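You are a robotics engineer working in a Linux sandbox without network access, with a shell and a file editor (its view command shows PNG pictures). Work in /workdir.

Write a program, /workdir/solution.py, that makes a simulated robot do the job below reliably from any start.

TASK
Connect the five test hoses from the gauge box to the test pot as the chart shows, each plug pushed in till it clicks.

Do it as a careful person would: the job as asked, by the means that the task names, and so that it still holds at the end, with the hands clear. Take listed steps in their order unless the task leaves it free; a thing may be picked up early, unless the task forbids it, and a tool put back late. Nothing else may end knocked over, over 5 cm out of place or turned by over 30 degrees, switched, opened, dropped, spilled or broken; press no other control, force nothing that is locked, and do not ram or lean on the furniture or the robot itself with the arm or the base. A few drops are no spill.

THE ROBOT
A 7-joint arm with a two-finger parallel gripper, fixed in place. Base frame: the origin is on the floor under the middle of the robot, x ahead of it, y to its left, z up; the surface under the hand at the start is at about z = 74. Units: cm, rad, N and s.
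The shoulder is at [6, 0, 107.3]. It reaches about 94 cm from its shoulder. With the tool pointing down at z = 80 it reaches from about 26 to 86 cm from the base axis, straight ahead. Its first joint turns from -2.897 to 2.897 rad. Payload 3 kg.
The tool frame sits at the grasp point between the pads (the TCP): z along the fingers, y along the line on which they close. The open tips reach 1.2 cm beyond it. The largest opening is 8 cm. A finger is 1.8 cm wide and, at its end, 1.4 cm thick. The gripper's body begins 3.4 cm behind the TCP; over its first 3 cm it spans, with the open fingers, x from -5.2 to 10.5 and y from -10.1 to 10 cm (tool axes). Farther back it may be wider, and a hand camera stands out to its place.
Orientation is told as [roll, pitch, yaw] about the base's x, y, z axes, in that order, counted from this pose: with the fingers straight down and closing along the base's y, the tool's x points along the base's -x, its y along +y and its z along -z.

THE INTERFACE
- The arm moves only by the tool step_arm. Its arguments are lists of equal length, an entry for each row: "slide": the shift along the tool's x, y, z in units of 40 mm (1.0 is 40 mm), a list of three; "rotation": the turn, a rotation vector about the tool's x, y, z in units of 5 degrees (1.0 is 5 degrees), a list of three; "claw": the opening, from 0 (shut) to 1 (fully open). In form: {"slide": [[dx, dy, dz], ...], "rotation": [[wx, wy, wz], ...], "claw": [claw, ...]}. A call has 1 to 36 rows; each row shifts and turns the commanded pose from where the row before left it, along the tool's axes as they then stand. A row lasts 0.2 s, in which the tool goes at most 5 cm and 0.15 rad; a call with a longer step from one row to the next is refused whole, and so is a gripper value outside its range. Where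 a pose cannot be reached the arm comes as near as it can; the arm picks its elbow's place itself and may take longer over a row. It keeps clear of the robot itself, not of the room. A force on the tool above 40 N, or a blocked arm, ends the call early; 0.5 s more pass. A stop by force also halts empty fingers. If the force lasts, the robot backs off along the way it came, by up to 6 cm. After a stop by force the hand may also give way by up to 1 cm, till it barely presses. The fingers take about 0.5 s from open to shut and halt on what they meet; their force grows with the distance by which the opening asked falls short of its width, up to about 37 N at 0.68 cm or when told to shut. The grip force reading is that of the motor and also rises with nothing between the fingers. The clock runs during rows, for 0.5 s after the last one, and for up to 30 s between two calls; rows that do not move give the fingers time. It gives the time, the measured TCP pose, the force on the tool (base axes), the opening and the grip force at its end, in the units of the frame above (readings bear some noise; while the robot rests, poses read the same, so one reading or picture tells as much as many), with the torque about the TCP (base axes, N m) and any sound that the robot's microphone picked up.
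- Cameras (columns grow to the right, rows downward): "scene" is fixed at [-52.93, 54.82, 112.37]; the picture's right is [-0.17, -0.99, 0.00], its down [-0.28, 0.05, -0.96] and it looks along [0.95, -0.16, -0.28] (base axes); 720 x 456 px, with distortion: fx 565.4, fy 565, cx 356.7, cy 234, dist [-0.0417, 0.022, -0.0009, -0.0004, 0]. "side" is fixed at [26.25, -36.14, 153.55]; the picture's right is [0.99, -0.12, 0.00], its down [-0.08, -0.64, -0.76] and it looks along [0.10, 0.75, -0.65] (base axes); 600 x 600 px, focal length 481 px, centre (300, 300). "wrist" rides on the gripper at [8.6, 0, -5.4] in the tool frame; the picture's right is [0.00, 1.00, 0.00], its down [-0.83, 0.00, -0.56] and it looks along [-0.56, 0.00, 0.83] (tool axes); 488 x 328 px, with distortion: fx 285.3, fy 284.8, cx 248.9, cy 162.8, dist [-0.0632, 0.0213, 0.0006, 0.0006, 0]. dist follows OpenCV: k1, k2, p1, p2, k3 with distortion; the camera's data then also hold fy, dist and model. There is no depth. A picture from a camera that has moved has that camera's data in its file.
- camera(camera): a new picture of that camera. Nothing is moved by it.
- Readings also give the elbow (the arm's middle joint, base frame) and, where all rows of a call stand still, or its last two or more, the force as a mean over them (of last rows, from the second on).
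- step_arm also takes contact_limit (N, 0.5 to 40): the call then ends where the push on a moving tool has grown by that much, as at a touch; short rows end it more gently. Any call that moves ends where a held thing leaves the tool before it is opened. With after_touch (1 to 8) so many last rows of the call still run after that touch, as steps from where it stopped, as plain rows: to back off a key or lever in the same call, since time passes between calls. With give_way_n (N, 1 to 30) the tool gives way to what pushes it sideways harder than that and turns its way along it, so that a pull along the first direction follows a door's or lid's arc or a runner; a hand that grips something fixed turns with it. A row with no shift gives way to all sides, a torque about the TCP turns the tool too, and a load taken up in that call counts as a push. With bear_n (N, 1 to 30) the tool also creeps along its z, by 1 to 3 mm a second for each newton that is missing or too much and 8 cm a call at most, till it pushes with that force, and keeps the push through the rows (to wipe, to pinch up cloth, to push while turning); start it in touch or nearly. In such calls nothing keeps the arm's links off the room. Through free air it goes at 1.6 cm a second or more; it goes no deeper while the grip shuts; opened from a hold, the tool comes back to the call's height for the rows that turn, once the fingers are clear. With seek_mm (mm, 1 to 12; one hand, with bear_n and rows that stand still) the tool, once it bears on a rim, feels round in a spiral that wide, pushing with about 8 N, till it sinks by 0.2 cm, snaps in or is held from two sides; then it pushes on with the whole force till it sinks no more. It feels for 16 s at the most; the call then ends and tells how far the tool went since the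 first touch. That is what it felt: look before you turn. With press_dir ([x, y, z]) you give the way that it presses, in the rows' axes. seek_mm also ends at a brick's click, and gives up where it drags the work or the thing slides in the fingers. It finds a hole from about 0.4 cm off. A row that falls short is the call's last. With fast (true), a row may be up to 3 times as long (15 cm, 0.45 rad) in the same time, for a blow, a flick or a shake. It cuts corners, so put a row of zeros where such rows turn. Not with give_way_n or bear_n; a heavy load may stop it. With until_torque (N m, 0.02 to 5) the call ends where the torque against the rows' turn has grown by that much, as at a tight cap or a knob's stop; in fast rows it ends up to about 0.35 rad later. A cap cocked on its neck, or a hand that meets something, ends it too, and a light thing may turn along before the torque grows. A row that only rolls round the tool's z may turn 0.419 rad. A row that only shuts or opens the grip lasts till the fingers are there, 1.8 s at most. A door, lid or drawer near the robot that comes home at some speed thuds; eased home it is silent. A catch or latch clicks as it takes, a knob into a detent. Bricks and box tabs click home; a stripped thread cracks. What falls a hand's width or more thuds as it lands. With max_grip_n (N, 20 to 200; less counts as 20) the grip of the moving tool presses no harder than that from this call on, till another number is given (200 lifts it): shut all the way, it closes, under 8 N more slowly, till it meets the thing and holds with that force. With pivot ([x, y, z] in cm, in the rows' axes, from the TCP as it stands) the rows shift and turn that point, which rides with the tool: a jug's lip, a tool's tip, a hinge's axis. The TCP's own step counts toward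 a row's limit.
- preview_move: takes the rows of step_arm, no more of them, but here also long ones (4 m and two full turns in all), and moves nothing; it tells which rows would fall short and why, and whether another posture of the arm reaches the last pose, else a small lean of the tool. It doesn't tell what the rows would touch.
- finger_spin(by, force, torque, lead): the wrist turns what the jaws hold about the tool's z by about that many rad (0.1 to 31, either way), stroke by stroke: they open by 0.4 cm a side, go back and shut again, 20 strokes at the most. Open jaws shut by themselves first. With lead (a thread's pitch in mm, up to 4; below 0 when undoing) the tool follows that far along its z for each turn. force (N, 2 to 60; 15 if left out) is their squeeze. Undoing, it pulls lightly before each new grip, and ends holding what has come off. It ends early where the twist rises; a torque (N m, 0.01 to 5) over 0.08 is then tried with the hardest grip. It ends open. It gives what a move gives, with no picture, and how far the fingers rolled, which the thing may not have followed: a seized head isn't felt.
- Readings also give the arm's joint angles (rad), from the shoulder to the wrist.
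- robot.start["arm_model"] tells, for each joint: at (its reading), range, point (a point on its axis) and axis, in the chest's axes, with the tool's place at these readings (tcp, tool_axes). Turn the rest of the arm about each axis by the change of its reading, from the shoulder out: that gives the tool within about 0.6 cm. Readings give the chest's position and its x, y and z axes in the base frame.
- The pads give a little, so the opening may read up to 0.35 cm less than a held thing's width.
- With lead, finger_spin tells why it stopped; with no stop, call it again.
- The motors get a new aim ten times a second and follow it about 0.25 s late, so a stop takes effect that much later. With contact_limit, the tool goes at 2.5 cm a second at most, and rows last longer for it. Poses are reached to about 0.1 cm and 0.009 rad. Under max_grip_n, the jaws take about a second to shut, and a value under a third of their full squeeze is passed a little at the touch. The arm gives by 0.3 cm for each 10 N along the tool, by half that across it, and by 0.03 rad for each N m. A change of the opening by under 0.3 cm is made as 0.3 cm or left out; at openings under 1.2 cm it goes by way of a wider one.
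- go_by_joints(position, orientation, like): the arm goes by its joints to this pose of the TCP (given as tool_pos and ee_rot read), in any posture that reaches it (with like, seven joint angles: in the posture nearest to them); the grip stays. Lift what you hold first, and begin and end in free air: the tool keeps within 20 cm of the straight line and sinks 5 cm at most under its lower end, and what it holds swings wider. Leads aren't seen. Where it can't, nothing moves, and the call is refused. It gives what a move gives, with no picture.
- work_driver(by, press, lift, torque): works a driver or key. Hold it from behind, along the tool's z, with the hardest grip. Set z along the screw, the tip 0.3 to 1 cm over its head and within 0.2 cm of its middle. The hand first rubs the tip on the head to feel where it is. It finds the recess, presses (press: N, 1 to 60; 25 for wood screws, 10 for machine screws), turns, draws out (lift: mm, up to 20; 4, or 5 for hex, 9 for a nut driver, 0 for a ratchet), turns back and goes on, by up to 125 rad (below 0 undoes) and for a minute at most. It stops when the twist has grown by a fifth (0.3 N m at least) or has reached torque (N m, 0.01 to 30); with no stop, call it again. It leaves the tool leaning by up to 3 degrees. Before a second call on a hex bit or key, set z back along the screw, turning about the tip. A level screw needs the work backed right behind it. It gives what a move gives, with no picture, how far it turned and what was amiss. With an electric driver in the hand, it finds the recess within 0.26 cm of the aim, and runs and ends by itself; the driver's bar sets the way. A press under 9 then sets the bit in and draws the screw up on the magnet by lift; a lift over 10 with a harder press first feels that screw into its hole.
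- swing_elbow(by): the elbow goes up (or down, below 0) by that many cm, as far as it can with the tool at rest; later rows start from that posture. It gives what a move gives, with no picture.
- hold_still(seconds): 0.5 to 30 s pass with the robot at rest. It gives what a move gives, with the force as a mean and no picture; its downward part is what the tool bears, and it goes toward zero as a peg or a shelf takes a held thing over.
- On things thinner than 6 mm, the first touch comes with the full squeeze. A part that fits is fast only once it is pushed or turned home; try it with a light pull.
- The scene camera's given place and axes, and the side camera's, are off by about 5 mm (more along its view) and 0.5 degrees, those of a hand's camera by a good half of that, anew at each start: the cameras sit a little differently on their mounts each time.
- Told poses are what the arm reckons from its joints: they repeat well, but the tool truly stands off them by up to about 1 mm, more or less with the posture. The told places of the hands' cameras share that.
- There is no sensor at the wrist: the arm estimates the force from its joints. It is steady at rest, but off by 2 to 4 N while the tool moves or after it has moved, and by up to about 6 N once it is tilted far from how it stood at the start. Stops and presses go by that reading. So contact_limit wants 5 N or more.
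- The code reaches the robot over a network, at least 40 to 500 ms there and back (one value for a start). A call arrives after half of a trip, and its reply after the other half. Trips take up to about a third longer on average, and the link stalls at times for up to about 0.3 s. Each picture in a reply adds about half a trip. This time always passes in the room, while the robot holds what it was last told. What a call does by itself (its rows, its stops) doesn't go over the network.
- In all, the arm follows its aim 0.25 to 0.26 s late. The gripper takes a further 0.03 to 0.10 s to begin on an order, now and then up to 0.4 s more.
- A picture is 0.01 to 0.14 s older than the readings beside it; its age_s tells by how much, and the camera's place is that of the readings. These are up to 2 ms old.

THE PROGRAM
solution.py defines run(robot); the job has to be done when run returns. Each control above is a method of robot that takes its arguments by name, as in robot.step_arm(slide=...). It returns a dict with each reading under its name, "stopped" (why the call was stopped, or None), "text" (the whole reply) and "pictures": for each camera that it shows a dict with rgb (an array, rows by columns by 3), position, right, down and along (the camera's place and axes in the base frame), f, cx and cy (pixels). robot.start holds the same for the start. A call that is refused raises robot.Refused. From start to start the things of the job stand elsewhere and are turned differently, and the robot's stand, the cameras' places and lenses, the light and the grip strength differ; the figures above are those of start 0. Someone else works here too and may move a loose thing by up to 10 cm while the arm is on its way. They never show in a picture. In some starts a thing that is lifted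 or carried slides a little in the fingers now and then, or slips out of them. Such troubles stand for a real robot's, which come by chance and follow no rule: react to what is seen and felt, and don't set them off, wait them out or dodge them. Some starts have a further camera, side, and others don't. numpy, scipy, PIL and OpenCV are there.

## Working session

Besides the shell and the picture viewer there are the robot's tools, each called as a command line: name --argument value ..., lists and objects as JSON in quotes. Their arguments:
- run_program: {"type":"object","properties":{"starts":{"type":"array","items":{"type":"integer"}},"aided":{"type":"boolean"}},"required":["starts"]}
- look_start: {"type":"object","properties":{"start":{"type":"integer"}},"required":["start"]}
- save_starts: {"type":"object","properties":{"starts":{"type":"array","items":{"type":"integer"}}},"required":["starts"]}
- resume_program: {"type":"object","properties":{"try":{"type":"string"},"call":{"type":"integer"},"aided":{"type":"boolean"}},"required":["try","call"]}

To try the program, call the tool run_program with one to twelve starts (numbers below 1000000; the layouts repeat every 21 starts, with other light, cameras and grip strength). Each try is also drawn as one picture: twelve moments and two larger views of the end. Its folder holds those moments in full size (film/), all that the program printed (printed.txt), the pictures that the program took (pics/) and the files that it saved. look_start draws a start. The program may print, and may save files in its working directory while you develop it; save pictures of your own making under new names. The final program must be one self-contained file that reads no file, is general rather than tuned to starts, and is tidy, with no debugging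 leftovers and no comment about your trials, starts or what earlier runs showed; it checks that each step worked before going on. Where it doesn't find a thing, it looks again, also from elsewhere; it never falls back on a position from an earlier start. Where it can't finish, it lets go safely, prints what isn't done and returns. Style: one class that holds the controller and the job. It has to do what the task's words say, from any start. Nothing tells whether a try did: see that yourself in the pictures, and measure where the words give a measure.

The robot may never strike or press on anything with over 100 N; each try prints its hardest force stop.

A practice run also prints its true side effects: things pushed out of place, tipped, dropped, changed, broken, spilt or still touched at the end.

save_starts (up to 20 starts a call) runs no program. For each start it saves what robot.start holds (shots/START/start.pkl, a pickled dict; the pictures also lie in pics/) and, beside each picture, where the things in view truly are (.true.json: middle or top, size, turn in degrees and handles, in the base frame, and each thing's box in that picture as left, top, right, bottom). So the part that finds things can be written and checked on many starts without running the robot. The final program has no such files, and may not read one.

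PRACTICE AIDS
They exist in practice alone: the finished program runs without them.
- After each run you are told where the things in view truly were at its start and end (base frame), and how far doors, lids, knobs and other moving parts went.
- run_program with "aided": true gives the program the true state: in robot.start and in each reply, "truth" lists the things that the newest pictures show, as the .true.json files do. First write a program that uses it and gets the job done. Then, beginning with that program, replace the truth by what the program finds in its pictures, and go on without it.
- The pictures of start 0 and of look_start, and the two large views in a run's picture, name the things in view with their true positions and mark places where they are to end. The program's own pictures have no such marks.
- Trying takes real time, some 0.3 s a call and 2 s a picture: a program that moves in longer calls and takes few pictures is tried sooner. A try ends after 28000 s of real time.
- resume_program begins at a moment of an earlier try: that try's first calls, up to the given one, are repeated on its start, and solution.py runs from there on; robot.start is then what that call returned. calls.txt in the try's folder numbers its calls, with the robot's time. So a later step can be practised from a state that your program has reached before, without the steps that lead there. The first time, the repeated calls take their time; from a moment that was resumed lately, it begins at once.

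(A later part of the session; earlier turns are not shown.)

View /workdir/tmp/a.png

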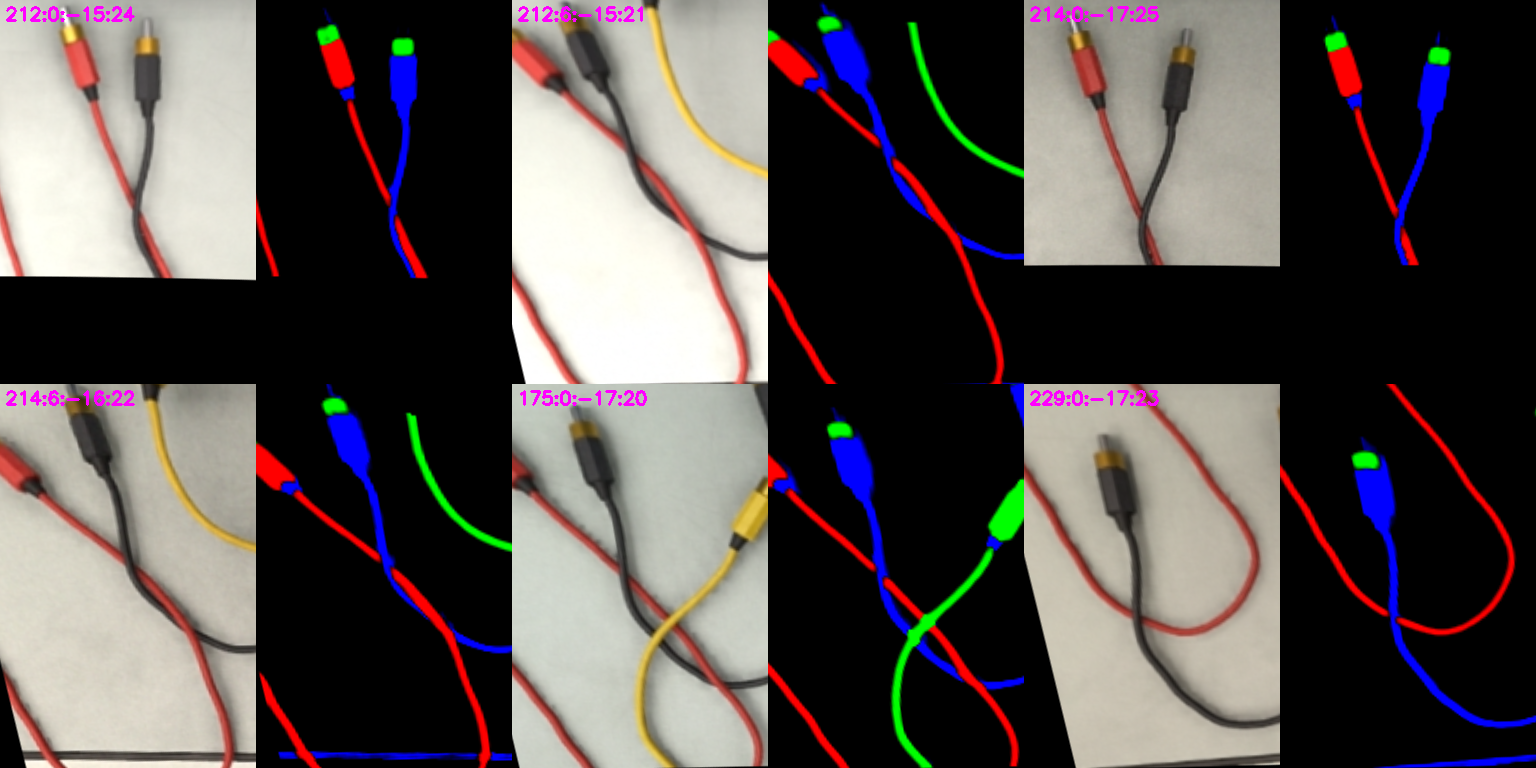

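```bash
cd /workdir && wc -l vis.py job.py dev.py && cat job.py
```

```text
  462 vis.py
  790 job.py
  108 dev.py
 1360 total


def tool_axes(yaw, tilt, roll=0.0):
    """The tool's axes when it faces along yaw with the fingers leaning forward by tilt and to the left by roll."""
    return Rotation.from_euler("ZYX", [yaw, -tilt, roll]).as_matrix() @ DOWN


def make_pose(position, yaw, tilt, roll=0.0):
    """A pose, with yaw unwound to where the wrist joint can follow it."""
    bearing = np.arctan2(position[1] - SHOULDER[1], position[0] - SHOULDER[0])
    return np.r_[position, bearing + wrap(yaw - bearing), tilt, roll]


def shifted(pose, shift):
    return pose + np.r_[shift, 0, 0, 0]


def raised(pose, height):
    return shifted(pose, max(height - pose[2], 0) * UP)


def in_reach(pose):
    fingers = tool_axes(*pose[3:])[:, 2]
    wrist = pose[:3] - 20.7 * fingers - SHOULDER
    along = wrist @ fingers
    turn = pose[3] - np.arctan2(pose[1] - SHOULDER[1], pose[0] - SHOULDER[0])
    stretch = np.hypot(np.linalg.norm(wrist - along * fingers) - 8.8 * np.cos(turn), along)
    return stretch < 69.5 and np.hypot(*wrist[:2]) > 22 and abs(turn) < 2.5


def grid_points(xs, ys, zs):
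    return np.array(list(itertools.product(xs, ys, zs)), float)


def finger_points(opening, side):
    """The corners of one finger in the tool frame."""
    return np.r_[grid_points([-0.9, 0.9], side * (opening / 2 + np.array([0, 1.4])), [1.2]),
                 grid_points([-1.2, 1.2], side * (opening / 2 + np.array([0, 2.8])), [-3.4])]


def hand_points(opening):
    """Points on the underside of the fingers, the hand, its camera and the wrist, in the tool frame."""
    across = np.linspace(-10.1, 10.1, 15)
    turn = np.linspace(0, 2 * np.pi, 24)
    return np.r_[finger_points(opening, 1), finger_points(opening, -1), grid_points([-0.9, 0.9], [0], [1.2]),
                 grid_points([-2.3, 0, 2.3], across, [-3.4]), grid_points([-3.3, 3.3], across, [-5.4, -8]),
                 grid_points([-5.2], np.linspace(-4, 4, 7), [-5.2, -8]), grid_points([7.5, 9.5, 11.5], [-1.6, 0, 1.6], [-4.8]),
                 np.c_[9 * np.cos(turn), 9 * np.sin(turn), np.full(24, -11.5)]]


def box_frame(box):
    """The foot of the middle of a box's face, and its inward, leftward and upward axes as rows."""
    return np.r_[box.middle[:2], TABLE], np.array([heading(box.heading), leftward(box.heading), UP])


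class Trouble(Exception):
    """A step that did not work."""


def cheapest(grips):
    if not grips:
        raise Trouble("neither the plug nor its hose can be gripped")
    return min(grips, key=lambda grip: grip.cost)


class HoseJob:
    """Finds the boxes, reads the chart and plugs in one hose end after the other."""

    def __init__(self, robot):
        self.robot = robot
        self.mount = np.zeros(6)
        self.boxes = {}
        self.chart = {}
        self.seated = set()
        self.loose = []
        self.setbacks = collections.Counter()
        self.misses = []
        self.snagged = set()
        self.searched = 0
        self.strictness = 1.0
        self.rest = None
        self.clicked = False
        self.opening = 8.0
        self.read(robot.start, resync=True)

    # Arm

    def read(self, reply, resync):
        self.reply = reply
        self.position = np.array(reply["tool_pos"], float)
        self.force = np.array(reply["ft_force"], float)
        self.clicked |= any(sound in str(reply.get("heard", "")) for sound in ("snap", "click"))
        if resync:
            roll, pitch, yaw = reply["ee_rot"]
            self.pose, self.axes = make_pose(self.position, yaw, -pitch, roll), tool_axes(yaw, -pitch, roll)

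    def line(self, waypoints, pace):
        """Poses from the commanded one through the waypoints, at most pace cm apart."""
        poses = [self.pose]
        for goal in waypoints:
            change = goal - poses[-1]
            count = int(np.ceil(max(np.linalg.norm(change[:3]) / pace, np.linalg.norm(change[3:]) / 0.14, 1e-6)))
            poses.extend(np.linspace(poses[-1], goal, count + 1)[1:])
        return poses[1:]

    def move(self, *waypoints, pace=4.5, rest=0, **options):
        """Moves through the waypoints. Returns whether it got to the last one."""
        poses = self.line(waypoints, pace)
        poses += [poses[-1] if poses else self.pose] * rest
        for first in range(0, len(poses), 36):
            slides, turns = [], []
            for pose in poses[first:first + 36]:
                axes = tool_axes(*pose[3:])
                slides.append(((pose[:3] - self.pose[:3]) @ self.axes / 4).tolist())
                turns.append((Rotation.from_matrix(self.axes.T @ axes).as_rotvec() / np.radians(5)).tolist())
                self.pose, self.axes = pose, axes
            reply = self.robot.step_arm(slide=slides, rotation=turns, claw=[self.opening / 8] * len(slides), **options)
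            short = bool(reply["stopped"]) or np.linalg.norm(reply["tool_pos"] - self.pose[:3]) > 1.2
            self.read(reply, resync=short or "bear_n" in options)
            if short:
                return False
        return True

    def set_fingers(self, opening):
        self.opening = opening
        self.move(rest=1)

    def solids(self):
        """The boxes and the seated plugs, each as a box's frame and two opposite corners in it."""
        for name, box in self.boxes.items():
            yield box, BLOCKS[name]
            yield box, TOWERS[name]
        for colour, name in self.seated:
            left = (2 - self.chart[colour][name]) * PITCH
            yield self.boxes[name], ((-4.9, left - 0.85, PORT_HEIGHT - 0.85), (0, left + 0.85, PORT_HEIGHT + 0.85))

    def clearance(self, poses, opening, held=()):
        """The least distance of the hand, and of points held in it, from what stands on the table."""
        shape = np.array([*hand_points(opening), *held])
        points = np.concatenate([pose[:3] + shape @ tool_axes(*pose[3:]).T for pose in poses])
        least = np.inf
        for box, (low, high) in [*self.solids(), *((box, BACKGROUND) for box in self.boxes.values())]:
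            origin, axes = box_frame(box)
            local = (points - origin) @ axes.T
            outside = np.maximum(np.maximum(np.r_[low[:2], -TABLE] - local, local - high), 0)
            least = min(least, np.linalg.norm(outside, axis=1).min())
        return least

    def route(self, waypoints, held=(), lowest=CARRY_HEIGHT):
        """The way up, and on over the waypoints, at the lowest height that is clear."""
        for height in lowest + np.arange(0, 25, 2.0):
            way = [raised(pose, height) for pose in (self.pose, *waypoints)]
            poses = [pose for a, b in zip(way, way[1:]) for pose in np.linspace(a, b, 25)]
            if self.clearance(poses, self.opening, held) > 0.8:
                return way
        raise Trouble("there is no clear way")

    def travel(self, goal):
        """Takes the empty hand to a pose in free air."""
        for limit in (0.9, 0.0):
            self.untwist(limit)
            if self.move(*self.route([goal]), goal, rest=1):
                return self.read(self.reply, resync=True)
            if "force" in str(self.reply["stopped"]):
                break
        raise Trouble("the arm was held up on its way")

    def untwist(self, limit):
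        """Swings the elbow back into the arm's plane, high over the table, once it has wandered so far aside."""
        if abs(self.reply["joint angles"][2]) < limit:
            return
        bearing = np.arctan2(self.pose[1] - SHOULDER[1], self.pose[0] - SHOULDER[0])
        high = np.r_[SHOULDER[:2] + 48 * heading(bearing)[:2], TABLE + 30, self.pose[3], 0, 0]
        if not self.move(raised(self.pose, TABLE + 18), high) and "force" in str(self.reply["stopped"]):
            raise Trouble("the arm was held up on its way")
        try:
            reply = self.robot.go_by_joints(position=high[:3].tolist(), orientation=[0, 0, float(wrap(high[3]))],
                                            like=[bearing, -0.1, 0, 2.3, 0, 0.95, bearing - high[3]])
            self.read(reply, resync=True)
        except self.robot.Refused:
            self.read(self.robot.swing_elbow(by=20), resync=True)

    # Looking

    def picture(self):
        return remount(make_view(self.robot.camera(camera="wrist")["pictures"]["wrist"]), self.mount)

    def look(self, target, height, slant, yaw, aside=0.0):
        """A picture of the target from so high over it, slanting forward, or more so if that pose can't be had."""
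        for extra in np.arange(0, 0.7, 0.05):
            angle = min(slant + extra, 1.35)
            tilt = angle + 0.1 - CAMERA_TILT
            camera = target + height * (UP - np.tan(angle) * heading(yaw)) + aside
            pose = make_pose(camera - tool_axes(yaw, tilt) @ CAMERA_PLACE, yaw, tilt)
            if in_reach(pose) and pose[2] > CARRY_HEIGHT - 3 and self.clearance([pose], self.opening) > 1:
                self.travel(pose)
                return self.picture()
        raise Trouble("a place can't be looked at")

    def paint(self, view, pose, solids):
        """Adds colour maps to a view taken at a pose, less the fingers and the given solids."""
        view.maps = colour_maps(view)
        for side in (1, -1):
            corners = finger_points(self.opening, side)
            hide(view, pose[:3] + (corners + 0.3 * np.sign(corners - corners.mean(0))) @ tool_axes(*pose[3:]).T)
        for box, (low, high) in solids:
            origin, axes = box_frame(box)
            hide(view, origin + grid_points(*np.transpose([low, high]) + [-0.15, 0.15]) @ axes)
        return view

    def look_at_table(self, target, height, slant, yaw, aside=0.0):
        return self.paint(self.look(target, height, slant, yaw, aside), self.pose, self.solids())

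    def look_closely(self, target, angle):
        """Two close pictures of something that lies along angle, from either side of it."""
        across = 4.5 * leftward(angle) * np.sign((self.position - target) @ leftward(angle))
        return [self.look_at_table(target, 18, 0.2, self.bench.heading, aside) for aside in (across, -across)]

    @property
    def bench(self):
        """The middle and heading of the two boxes' faces taken together."""
        gauge, pot = self.boxes["gauge box"], self.boxes["test pot"]
        return Record(middle=(gauge.middle + pot.middle) / 2, heading=gauge.heading + wrap(pot.heading - gauge.heading) / 2)

    def spot(self, forward, left, height=0.0):
        origin, axes = box_frame(self.bench)
        return origin + np.array([forward, left, height]) @ axes

    def on_bench(self, point):
        """How far a point is forward of the boxes' faces and to the left of the gap between them."""
        origin, axes = box_frame(self.bench)
        return axes[:2] @ (point - origin)

    # Boxes and chart

    def rough_boxes(self):
        """Yields guesses of the port rows: from the first pictures, then from a sweep of the hand's camera."""
        for picture in sorted(self.robot.start["pictures"].items(), reverse=True):
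            yield from find_port_rows(make_view(picture[1])).items()
        for bearing in (0.6, 0.0, 1.2, -0.6, -1.2):
            yield from find_port_rows(self.look(68 * heading(bearing) + TABLE * UP, 36, 0.75, bearing)).items()

    def look_at_box(self, name, middle, angle):
        """The box, found in a frontal picture of where it is thought to be, or None."""
        for height in (20, 28):
            box = find_port_rows(self.look(middle, height, 0.85, angle)).get(name)
            if box:
                return box
        return None

    def find_boxes(self):
        for name, guess in self.rough_boxes():
            other, side = ("test pot", -1) if name == "gauge box" else ("gauge box", 1)
            first = self.look_at_box(name, guess.middle, guess.heading)
            for left in (28 * side, -28 * side) if first else ():
                second = self.look_at_box(other, first.middle + left * leftward(first.heading), first.heading)
                if second:
                    self.boxes = {other: second, name: first}
                    return
        raise Trouble("the gauge box and the test pot weren't found")

    def measure_boxes(self):
        """Measures the ports and the camera's mounting error from close by. Returns the ports' labels."""
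        views = {name: [self.look(box.middle, BOX_VIEW + 2 * abs(turn), 0.85, box.heading + turn) for turn in (0.5, 0, -0.5)]
                 for name, box in self.boxes.items()}
        for search in (1.4, 0.5):
            sightings = [(view, name, measure_rings(view, box, search)) for name, box in self.boxes.items() for view in views[name]]
            if min(len(rings) for _, _, rings in sightings) < 2:
                raise Trouble("the ports don't show clearly")
            self.mount, errors = adjust_boxes(self.boxes, sightings)
        if errors.std() > 1:
            raise Trouble("the pictures of the ports don't agree")
        for name, box in self.boxes.items():
            box.signs = top_strip(views[name][1], box)
        return {name: port_labels(views[name][1], box) for name, box in self.boxes.items()}

    def check_box(self, name):
        """Whether a box still stands where it did and holds its plugs. Takes note of any change."""
        box, farther, unchanged = self.boxes[name], 0, True
        for _ in range(5):
            view = self.look(box.middle, BOX_VIEW + farther, 0.85, box.heading)
            found = follow_box(view, box)
            if found.score < 0.55:
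                farther += 8
            elif np.abs(port_points(found) - port_points(box)).max() > 0.2 + 0.01 * farther:
                box.middle, box.heading, farther, unchanged = found.middle, found.heading, 0, False
            else:
                free = [port for port, _ in measure_rings(view, box, 0.4)]
                lost = {(colour, name) for colour, ports in self.chart.items() if ports[name] in free} & self.seated
                self.seated -= lost
                return unchanged and not lost
        raise Trouble(f"the {name} wasn't found again")

    def study_chart(self, labels):
        for left, height, slant in ((8, 12, 1.25), (8, 18, 1.15), (-4, 14, 1.25), (20, 14, 1.25), (0, 12, 1.35)):
            view = self.paint(self.look(self.spot(14, left, 22), height, slant, self.bench.heading), self.pose, ())
            self.chart = read_chart(view, self.bench.heading, labels)
            if self.chart:
                return
        raise Trouble("the chart couldn't be read")

    def prepare(self):
        for attempt in range(3):
            try:
                self.boxes = {}
                self.find_boxes()
                return self.study_chart(self.measure_boxes())
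            except Trouble:
                if attempt == 2:
                    raise

    # Choosing

    def open_ends(self, colour):
        return [name for name in self.chart[colour] if (colour, name) not in self.seated]

    def port(self, colour, name):
< truncated lines 323-520 >
...plug_grips(plug, name, views):
            found, close = self.inspect(plug)
            if found.score >= 0.5:
                for grip in self.plug_grips(found, name, close) if name else ():
                    if grip.clutter < 0.05:
                        self.pick_up(grip, close)
                        return self.plug_in(grip, name, views)
                grips = self.body_grips(found, close)
            elif self.setbacks[plug.colour] < 1:
                raise Trouble("the plug is no longer where it was seen")
        self.setbacks[plug.colour] += 0.4
        grips += self.hose_grips(plug, views)
        if all(grip.cost > 25 for grip in grips):
            grips += self.hauling_grips(plug.colour, views)
        grip = cheapest(grips)
        if grip.width == PLUG_WIDTH:
            self.pick_up(grip, close)
            self.find_rest(grip, views)
            self.put_down()
        elif grip.boot is None:
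            self.pull_clear(plug, self.inspect_hose(grip), views)
        else:
            self.haul_in(grip)

    def plug_in(self, grip, name, views):
        self.carry(grip, name)
        self.find_rest(grip, views)
        self.push_home(grip, name)
        self.seated.add((grip.colour, name))
        self.setbacks[grip.colour], self.strictness = 0, 1.0
        self.let_go()

    def pick_up(self, grip, views):
        """Grips a plug; if a hose lies across its nose, draws it out backward from under that."""
        self.take(grip)
        grip.drop += self.position[2] - grip.pose[2]
        out = shifted(make_pose(self.position, *grip.pose[3:]), 0.3 * UP - grip.lead * heading(grip.pose[3]))
        beside = self.crowding(views, grip.pose, np.linspace(-grip.lead, -1, 12), [-1.5, 1.5], self.chart)
        if beside.max(0).min() > 0.5 and self.has_room(out, PLUG_WIDTH):
            self.move(out, pace=0.5, contact_limit=8)

    def way_to(self, goal, wide=False):
        """The way for a held plug to over a pose: low if that is near, else over the other hoses or wide round them."""
        places = [self.on_bench(pose[:3]) for pose in (self.pose, goal)]
        low, high = sorted(left for _, left in places)
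        nose = [np.array([-4.6, side, 2.0]) for side in (-0.75, 0.75)]

        def held_back(pose, distance):
            return shifted(pose, -max(self.on_bench(pose[:3])[0] + distance, 0) * heading(self.bench.heading))

        if high - low < 12 and not wide:
            crosses = any(low - 2 < self.port_places(colour)[name] < high + 2 for colour, name in self.seated)
            return self.route([goal], nose, CARRY_HEIGHT - (0 if crosses else 2.5))
        swing = [held_back(pose, 18) for pose in np.linspace(self.pose, goal, 5)[1:-1]] if wide else []
        return self.route([held_back(self.pose, 9), *swing, held_back(goal, 9), goal], nose, CARRY_HEIGHT - 3 * wide)

    def carry(self, grip, name):
        """Brings the held plug to just before its port. A hose that snags takes the other way next time."""
        goal = self.seat_pose(grip, name, -1.6)
        arrived = self.move(*self.way_to(goal, grip.colour in self.snagged), goal, pace=1.0, rest=2, contact_limit=11)
        self.check_hold(grip)
        if not arrived and not self.move(*self.way_to(goal), goal, pace=0.4, rest=2, contact_limit=7):
            self.snagged ^= {grip.colour}
            raise Trouble("the plug was held up on its way")
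        self.read(self.reply, resync=True)

    def push_home(self, grip, name):
        """Feels for the port, pushes until the plug clicks, rocking it if it sticks, and tries it with a light pull."""
        inward = heading(self.boxes[name].heading)
        mouth = self.seat_pose(grip, name, 0)
        free, self.clicked = self.force, False

        def depth(point):
            return (point[:3] - mouth[:3]) @ inward

        def press():
            while not self.clicked and depth(self.pose) < SEAT_DEPTH + 1.0:
                lacking = 26 - (free - self.force) @ inward
                if lacking < 1 or not self.move(shifted(self.pose, np.clip(lacking / 60, 0.13, 0.35) * inward), rest=1):
                    break
            self.check_hold(grip)

        self.move(shifted(mouth, -0.8 * inward), shifted(mouth, 0.65 * inward), pace=0.2, rest=2, contact_limit=14)
        if depth(self.position) > 0.17:
            press()
        if depth(self.position) < 0.33 and not self.clicked:
            self.move(make_pose(self.position - 0.15 * inward, *mouth[3:]))
            self.move(rest=5, bear_n=14, seek_mm=6, press_dir=(inward @ self.axes).tolist())
            press()
        arm = (grip.drop * UP - grip.lead * inward) @ tool_axes(*mouth[3:])
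        for yaw, tilt in ROCKING:
            if self.clicked or depth(self.position) > SEAT_DEPTH + 0.5:
                break
            tip = self.position + (depth(self.pose) - depth(self.position)) * inward - self.axes @ arm
            angles = mouth[3:] + (yaw, tilt, 0)
            self.move(np.r_[tip + tool_axes(*angles) @ arm, angles], rest=1)
            press()
        home = depth(self.position)
        self.move(make_pose(self.position - 0.26 * inward, *self.pose[3:]), pace=0.15, rest=1)
        if not self.clicked or depth(self.position) < home - 0.2:
            self.move(shifted(self.pose, -2.8 * inward), pace=0.3, contact_limit=28)
            raise Trouble("the plug didn't click home")
        self.move(make_pose(self.position, *self.pose[3:]))

    # Drawing a plug into the open

    def grips_across(self, views, part, flips=(0, np.pi), rolls=(0,)):
        """The grips on a part of a hose: a point, its heading, its width and how far it is behind the plug's middle."""
        grips = []
        for flip, skew, tilt in itertools.product(flips, (0, 0.4, -0.4, 0.7, -0.7), (0.05, 0.25)):
            opening = GRIP_OPENING + (1 + part.width) * abs(skew)
            for roll in rolls:
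                lowest = TABLE + 1.4 + 0.7 * tilt + (opening / 2 + 0.7) * abs(roll)
                pose = make_pose(np.r_[part.point[:2], max(part.point[2], lowest)], part.angle + flip + skew, tilt, roll)
                if self.has_room(pose, opening):
                    grip = Record(**vars(part), pose=pose, opening=opening, flip=flip, lead=PLUG_NOSE + part.behind, drop=0.0)
                    grip.cost = abs(part.behind) + 2 * flip + 2 * abs(skew) + 8 * tilt + 60 * self.clutter(views, grip)
                    grips.append(grip)
                    break
        return grips

    def body_grips(self, plug, views):
        """The grips that serve to lay a plug down elsewhere."""
        parts = [Record(colour=plug.colour, width=PLUG_WIDTH, behind=behind, angle=plug.heading,
                        point=plug.centre - behind * plug.axis + 0.25 * UP) for behind in (1.2, 0.5, -0.2, -0.9)]
        return [grip for part in parts for grip in self.grips_across(views, part, flips=(0,), rolls=(0, 0.08, -0.08))]

    def grips_along(self, views, parts):
        return [grip for part in parts for grip in self.grips_across(views, part) if self.clearance([grip.pose], grip.opening) > 1]

    def hose_grips(self, plug, views):
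        """The grips along a plug's hose. A half hidden plug may have been seen the wrong way round."""
        trace = max((trace_hose(views, plug, plug.heading + flip) for flip in (0, np.pi)), key=lambda trace: min(len(trace), 6))
        return self.grips_along(views, [Record(colour=plug.colour, width=HOSE_WIDTH, behind=behind, angle=angle, point=point, boot=None)
                                        for behind, (point, angle) in enumerate(trace[1:], 5)])

    def hauling_grips(self, colour, views):
        """The grips along a hose that is followed from its seated plug's boot, if it has a seated plug."""
        origin, axes = box_frame(self.bench)
        floor = origin + np.dstack(np.broadcast_arrays(np.arange(-27, -1, 0.25)[:, None], np.arange(-50, 50, 0.25), 0.5)) @ axes
        parts = []
        for name in set(self.boxes) - set(self.open_ends(colour)):
            boot = self.port(colour, name) - 5 * heading(self.boxes[name].heading)
            flood = list(flood_hose(views[:3], colour, floor, boot))
            end = max((far for _, _, far in flood), default=0)
            parts += [Record(colour=colour, width=HOSE_WIDTH, behind=end - far, angle=angle, point=point, boot=boot, slack=far + 3)
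                      for point, angle, far in flood if 8 <= far <= end - 5 and self.on_bench(point)[0] > -23]
        return self.grips_along(views, parts)

    def inspect_hose(self, rough):
        """The best grip on a hose near a roughly known one, from close by."""
        close, grips = self.look_closely(rough.point, rough.angle), []
        for shift in (0, 1.5, -1.5):
            point, angle, score = fit_hose(close, rough.colour, rough.point - shift * heading(rough.angle), rough.angle)
            if score >= 0.4 and rough.behind + shift >= 5:
                grips += self.grips_across(close, Record(colour=rough.colour, width=HOSE_WIDTH, behind=rough.behind + shift, angle=angle, point=point))
        grips = [grip for grip in grips if grip.cost < rough.cost + 12]
        if not grips:
            self.misses.append(rough.pose)
            raise Trouble("the hose doesn't lie free where it was seen")
        return cheapest(grips)

    def free_place(self, colour, point, views):
        """A place for a plug in the open, not far from a point and within easy reach of its hose."""
        here = self.on_bench(point)
        anchors = [left for name, left in self.port_places(colour).items() if (colour, name) in self.seated]
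        others = {other: self.open_ends(other) for other in self.chart if other != colour}
        patch = grid_points(np.arange(-4, 4.1, 0.3), np.arange(-4, 4.1, 0.3), [0.5])

        def cost(place):
            laid = Record(centre=self.spot(*place), heading=self.bench.heading)
            busy = sum(hose_likeness(views, other, laid.centre + patch).mean() for other in others)
            burial = sum(self.burial(other, name, len(ends) == 1, laid) for other, ends in others.items() for name in ends)
            apart = [(place[1] - anchor) * np.sign(here[1] - anchor) for anchor in anchors]
            strain = sum(max(12 - gap, gap - self.span(colour), 0) for gap in apart)
            way = np.linalg.norm(place - here)
            return 40 * busy + 0.4 * (burial + strain) + 0.15 * way + max(6 - way, 0)

        return min((np.array([forward, np.clip(here[1] + shift, -38, 38)]) for forward in (-12, -15, -18) for shift in range(-15, 16, 3)), key=cost)

    def find_rest(self, grip, views):
        """Picks a free place near the hand at which the held plug can be laid down, facing the boxes."""
        forward, left = self.free_place(grip.colour, self.position, views)
        pose = make_pose(self.spot(forward - 1, left, 1.5), self.bench.heading, 0.12)
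        if self.has_room(pose):
            self.rest = pose

    def drag(self, grip, goal, turn):
        """Takes a hose and draws it low over the table toward a point, turning the hand as far as there is room."""
        self.take(grip)
        ways = [self.line([raised(self.pose, goal[2]), np.r_[goal, grip.pose[3] + share * turn, 0.05, 0]], 1.0) for share in (1, 0.5, 0)]
        way = max((list(itertools.takewhile(self.has_room, way)) for way in ways), key=len)
        if not way or not self.move(*way, np.r_[way[-1][:2], TABLE + 1.8, way[-1][3:]], contact_limit=10):
            self.misses.append(grip.pose)
        self.let_go()

    def pull_clear(self, plug, grip, views):
        """Draws a plug into the open in front of the boxes, by its hose."""
        forward, left = self.free_place(plug.colour, plug.centre, views)
        turn = np.clip(wrap(self.bench.heading + grip.flip - grip.pose[3]), -1.5, 1.5)
        self.drag(grip, self.spot(max(forward - 1 - grip.behind, -24), left, 3.0), turn)

    def haul_in(self, rough):
        """Draws a hose's loose end out from where it is hidden or can't be reached, without straining the seated end."""
        grip = self.inspect_hose(rough)
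        onward = grip.point + 12 * heading(grip.angle)

        def cost(place):
            hauled = min(np.linalg.norm(place - onward) - 12, max(grip.behind + 3, 14))
            strain = max(np.linalg.norm(place - rough.boot) - rough.slack, 0)
            return 3 * strain - hauled + 0.4 * np.linalg.norm(place - grip.point) + 0.25 * self.on_bench(place)[0]

        self.searched = 0
        self.drag(grip, min((self.spot(forward, left, 3.0) for forward in range(-24, -9, 2) for left in range(-38, 39, 2)), key=cost), 0)

    # The job

    def work(self):
        """Connects one hose end, or else moves a plug so that this can be done."""
        views = self.survey()
        if not self.loose:
            colour = min(filter(self.open_ends, self.chart), key=lambda colour: self.setbacks[colour])
            self.setbacks[colour] += 1
            self.strictness = max(self.strictness - 0.2, 0.5)
            return self.haul_in(cheapest(self.hauling_grips(colour, views)))
        plug, name = self.choose(views)
        closes = len(self.open_ends(plug.colour)) == 1
        in_the_way = [other for other in self.loose
                      if other.colour != plug.colour and self.burial(plug.colour, name, closes, other) > self.detour(other)]
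        if in_the_way:
            plug, name = in_the_way[0], None
        elif not self.check_box(name):
            return
        try:
            self.connect(plug, name, views)
        except Trouble as trouble:
            self.setbacks[plug.colour] += 1
            raise Trouble(f"{plug.colour} hose: {trouble}")

    def connect_all(self):
        """Works until all plugs are in and a look at both boxes bears that out."""
        doubtful = False
        for _ in range(ROUNDS):
            try:
                if doubtful or self.complete():
                    doubtful = False
                    for name in self.boxes:
                        self.check_box(name)
                    if self.complete():
                        return
                self.work()
            except (Trouble, self.robot.Refused) as trouble:
                print(f"Trying again: {trouble}.")
                self.read(self.reply, resync=True)
                self.put_down()
                doubtful = True

    def complete(self):
        return len(self.seated) == 2 * len(self.chart)

    def run(self):
        try:
            self.prepare()
            self.connect_all()
            self.travel(make_pose(self.spot(-16, 0, 30), self.bench.heading, -0.2))
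        except (Trouble, self.robot.Refused) as trouble:
            print(f"Stopped: {trouble}.")
        if not self.chart:
            print("Not done: no hose is connected.")
        for colour in self.chart or ():
            for name in self.open_ends(colour):
                print(f"Not done: the {colour} hose isn't connected to the {name}.")


def run(robot):
    HoseJob(robot).run()
```

```bash
cd /workdir && sed -n 318,525p job.py
```

```text
        return port_points(self.boxes[name])[self.chart[colour][name]]

    def survey(self):
        """Finds the loose plugs of all hoses. Returns the pictures that it took."""
        self.untwist(0.5)
        side = 1 if self.on_bench(self.position)[1] > 0 else -1
        wide = [(-5, 30 * side, 36), (-13, 0, 36), (-5, -30 * side, 36)]
        close = [(6, -36 * side, 24), (-12, -14 * side, 24), (-12, 14 * side, 24), (6, 36 * side, 24), (-22, 36 * side, 30), (-22, -36 * side, 30)]
        views, seen = [], []
        for forward, left, height in wide + close:
            views.append(self.look_at_table(self.spot(forward, left), height, 0.2, self.bench.heading))
            seen += [plug for colour in self.chart if self.open_ends(colour) for plug in find_plugs(views[-1], colour, self.strictness)]
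            plugs = []
            for plug in sorted(seen, key=lambda plug: -plug.score):
                twins = [other for other in plugs if other.colour == plug.colour]
                if (self.on_bench(plug.centre)[0] < 20 and len(twins) < len(self.open_ends(plug.colour))
                        and all(np.linalg.norm(plug.centre - twin.centre) > 1.6 for twin in twins)):
                    plugs.append(plug)
            missing = 2 * len(self.chart) - len(self.seated) - len(plugs)
            if len(views) >= len(wide) and plugs and (not missing or self.searched >= missing):
                break
        self.loose, self.searched = plugs, missing
        return views

    def port_places(self, colour):
        """How far to the left a hose's two ports are, by box."""
        return {name: self.on_bench(self.port(colour, name))[1] for name in self.chart[colour]}

    def span(self, colour):
        return np.ptp(list(self.port_places(colour).values()))

    def burial(self, colour, name, closes, plug):
        """How badly a hose that goes to a box hems in or covers a loose plug; closes tells if the hose is then complete."""
        ends, (forward, left) = self.port_places(colour), self.on_bench(plug.centre)
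        apart, between = abs(left - ends[name]), min(ends.values()) - 3 < left < max(ends.values()) + 3
        hemmed_in = smooth_step(forward + 3 * abs(np.sin(plug.heading - self.bench.heading)), -8.5, -4.5) * (apart < 12 and forward < 3)
        covered = smooth_step(-apart, -5.0, -2.5) * smooth_step(forward, -19, -11) * (forward < 0)
        under_arc = smooth_step(forward + 0.6 * self.span(colour), -4, 1) * (closes and between)
        return 2.5 * hemmed_in + 8 * covered + 8 * under_arc

    def detour(self, plug):
        """The burial beyond which a plug is rather laid aside first."""
        return 3.5 + 10 * self.setbacks[plug.colour]

    def drawback(self, plug, name, other, closes):
        """What speaks against taking a plug to a box while another lies loose."""
        start, goal = self.on_bench(plug.centre)[1], self.port_places(plug.colour)[name]
        if other is plug:
            return 0.03 * abs(start - goal)
        left, span = self.on_bench(other.centre)[1], self.span(plug.colour)
        burial, crossed = self.burial(plug.colour, name, closes, other), (left - start) * (left - goal) < 0
        if other.colour == plug.colour:
            dragged, cramped = max(abs(left - goal) - span - 2, 0), max(14 - abs(left - goal), 0)
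            return burial + 0.4 * dragged + (1.0 if crossed else 0.15) * cramped + 0.7 * crossed
        twins = [self.on_bench(twin.centre)[1] for twin in self.loose if twin.colour == plug.colour and twin is not plug]
        far_ends = [sum(self.port_places(plug.colour).values()) - goal] if closes else twins
        swept = crossed and any((left - start) * (left - end) < 0 for end in far_ends)
        jostled = not closes and any(abs(gap) < 14 and abs(gap) - 1 < (left - goal) * np.sign(gap) < 21 for gap in np.array(twins) - goal)
        wider = span > self.span(other.colour) + 3
        return min(burial, self.detour(other)) + (2 + closes) * crossed + 5 * swept + 1.5 * jostled + 0.3 * wider

    def choose(self, views):
        """The plug to take next and the box that it goes to: the first move of the best order of all that are left."""
        plugs = self.loose

        @functools.cache
        def drawback(k, name, other, closes):
            return self.drawback(plugs[k], name, plugs[other], closes)

        @functools.cache
        def orders(loose, ends):
            costs = {}
            for k, (colour, name) in itertools.product(sorted(loose), sorted(ends)):
                if colour == plugs[k].colour:
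                    closes = sum(end[0] == colour for end in ends) == 1
                    later = min(orders(loose - {k}, ends - {(colour, name)}).values(), default=0)
                    costs[k, name] = 0.95 * later + sum(drawback(k, name, other, closes) for other in loose)
            return costs

        def effort(k, name):
            grips = self.plug_grips(plugs[k], name, views)
            return (min(grips[0].cost, 4) if grips else 4) / 2 + self.setbacks[plugs[k].colour] ** 2 / 2

        costs = orders(frozenset(range(len(plugs))), frozenset((colour, name) for colour in self.chart for name in self.open_ends(colour)))
        k, name = min(costs, key=lambda move: costs[move] + effort(*move))
        return plugs[k], name

    # Gripping

    def seat_pose(self, grip, name, depth):
        """The pose at which the held plug's tip is so deep in its port."""
        angle = self.boxes[name].heading
        return make_pose(self.port(grip.colour, name) + (depth - grip.lead) * heading(angle) + grip.drop * UP, angle, grip.lean)

    def plug_grips(self, plug, name, views):
        """The grips with which the hand can both take the plug and push it home, the best first."""
        grips = []
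        above = np.cross(plug.axis, leftward(plug.heading))
        for offset, lean in itertools.product((-0.8, -0.4, -1.2, -1.5, 0.0), (0.12, 0.2, 0.04, 0.28)):
            grip = Record(colour=plug.colour, width=PLUG_WIDTH, lead=PLUG_NOSE - offset, drop=0.66 + 0.4 * lean, lean=lean)
            home = self.seat_pose(grip, name, SEAT_DEPTH)
            tilt = lean + np.arcsin(plug.axis[2])
            if not (-0.3 < tilt < 0.32 and in_reach(home) and self.clearance([home], GRIP_OPENING) > 0.25):
                continue
            for skew in (0, 0.2, -0.2, 0.4, -0.4, 0.6, -0.6):
                grip.pose = make_pose(plug.centre + offset * plug.axis + grip.drop * above, plug.heading + skew, tilt)
                grip.opening = GRIP_OPENING + 2.6 * abs(skew)
                if self.has_room(grip.pose, grip.opening):
                    grip.clutter = self.clutter(views, grip)
                    grip.cost = abs(offset + 0.8) + 6 * abs(lean - 0.1) + 2 * abs(skew) + 20 * grip.clutter
                    grips.append(grip)
                    break
        return sorted(grips, key=lambda grip: grip.cost)

    def has_room(self, pose, opening=GRIP_OPENING):
        return in_reach(pose) and self.clearance([pose], opening) > 0.4

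    def crowding(self, views, pose, xs, ys, colours, lowest=0.0):
        """How surely hoses of these colours show over a grid of points at the finger tips, from so high over them."""
        views = sorted(views, key=lambda view: np.abs(project(view, pose[:3]) / view.matrix[:2, 2] - 1).max())[:2]
        column = (pose[:3] + grid_points(xs, ys, [1.0]) @ tool_axes(*pose[3:]).T)[:, None] + np.outer(np.arange(lowest, 4, 0.4), UP)
        shown = [np.min([sample(view.maps[colour], project(view, column), outside=1.0) for view in views], axis=0) for colour in colours]
        return smooth_step(np.max(shown, axis=(0, 2)), 0.5, 0.9).reshape(len(xs), len(ys))

    def clutter(self, views, grip):
        """How much of other hoses and plugs lies under the fingers or between them; a grip that failed there counts too."""
        inner, outer = grip.opening / 2 - 0.15, grip.opening / 2 + 1.4
        across = np.linspace(inner, outer, 5)
        under = self.crowding(views, grip.pose, np.linspace(-1, 1, 6), np.r_[-across, across], self.chart)
        others = set(self.chart) - {grip.colour}
        between = self.crowding(views, grip.pose, np.linspace(-0.6, 0.6, 4), np.linspace(-inner, inner, 13), others, grip.width - 0.3)
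        noses = np.reshape([plug.centre + 2.5 * plug.axis - grip.pose[:3] for plug in self.loose], (-1, 3)) @ tool_axes(*grip.pose[3:])
        nose_caught = np.any((np.abs(noses[:, :2]) < (1.5, outer + 0.4)).all(1))
        misses = sum(np.linalg.norm(miss[:2] - grip.pose[:2]) < (0.6 if grip.width == PLUG_WIDTH else 2.5) for miss in self.misses)
        return under.mean() + 0.25 * between.max(1).mean() + 0.2 * nose_caught + 0.15 * misses

    def take(self, grip):
        """Comes down on a plug or hose and shuts the fingers; checks that they hold it."""
        self.opening = grip.opening
        self.travel(shifted(grip.pose, 4.5 * UP))
        self.move(grip.pose, pace=0.5, contact_limit=10) or self.move(grip.pose, pace=0.15, contact_limit=10)
        self.rest = grip.pose
        if self.position[2] < grip.pose[2] + 0.42:
            self.set_fingers(0.0)
        if not self.holds(grip):
            self.misses.append(grip.pose)
            raise Trouble("the fingers didn't get hold of it")

    def holds(self, grip):
        return abs(self.reply["opening"] - grip.width) <= 0.22

    def check_hold(self, grip):
        if not self.holds(grip):
            raise Trouble("the plug slipped out of the fingers")

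    def let_go(self):
        """Opens the fingers and lifts the hand clear. Should a hose hang on a finger, it gives slack and slips out sideways."""
        if self.opening == 0:
            self.set_fingers(GRIP_OPENING - 0.2)
        high = max(TABLE + 27, self.pose[2] + 3)
        for left in (0, 4, -8, 12, -16, 8, 0):
            if self.move(raised(self.pose, high), pace=0.75, contact_limit=8):
                return
            aside = left * leftward(self.pose[3])
            for drop in (8, 6, 4, 2, 0):
                low = shifted(self.pose, -drop * UP)
                if low[2] > TABLE + 2 and self.clearance(np.linspace(low, shifted(low, aside), 9), 8.0) > 0.3:
                    self.move(low, pace=0.5, contact_limit=12)
                    self.set_fingers(8.0)
                    self.move(shifted(self.pose, aside), pace=0.5, contact_limit=10)
                    break

    def put_down(self):
        """Lays what is held at its resting place, and lets go."""
        if self.opening == 0 and self.reply["opening"] > 0.15:
            if np.linalg.norm(self.pose[:2] - self.rest[:2]) > 1:
                self.move(*self.way_to(self.rest), pace=1.0, contact_limit=11)
            low = np.r_[self.pose[:2], self.rest[2] + 0.3, self.pose[3:]]
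            self.move(*itertools.takewhile(self.has_room, self.line([low], 0.5)), contact_limit=8)
        self.let_go()

    # Plugging

    def inspect(self, plug):
        """The pose of a plug from close by, and the pictures."""
        views = self.look_closely(plug.centre, plug.heading)
        starts = [other for view in views for other in find_plugs(view, plug.colour)] + [plug]
        fits = [fit_plug(views, plug.colour, other.centre + lift * UP, other.heading)
                for other in starts if np.linalg.norm(other.centre - plug.centre) < 3 for lift in (0, 1)]
        plug = max(fits, key=lambda fit: fit.score - 0.02 * fit.centre[2])
        if plug.centre[2] < TABLE + PLUG_RADIUS + 0.21:
            plug.centre[2], plug.axis = TABLE + PLUG_RADIUS, heading(plug.heading)
        return plug, views

    def connect(self, plug, name, views):
        """Takes a loose plug to the named box; into the open if none is named or if it can't be gripped well where it lies."""
        grips = []
        if self.body_grips(plug, views) or name and self.plug_grips(plug, name, views):
            found, close = self.inspect(plug)
            if found.score >= 0.5:
                for grip in self.plug_grips(found, name, close) if name else ():
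                    if grip.clutter < 0.05:
                        self.pick_up(grip, close)
                        return self.plug_in(grip, name, views)
                grips = self.body_grips(found, close)
            elif self.setbacks[plug.colour] < 1:
                raise Trouble("the plug is no longer where it was seen")
        self.setbacks[plug.colour] += 0.4
```

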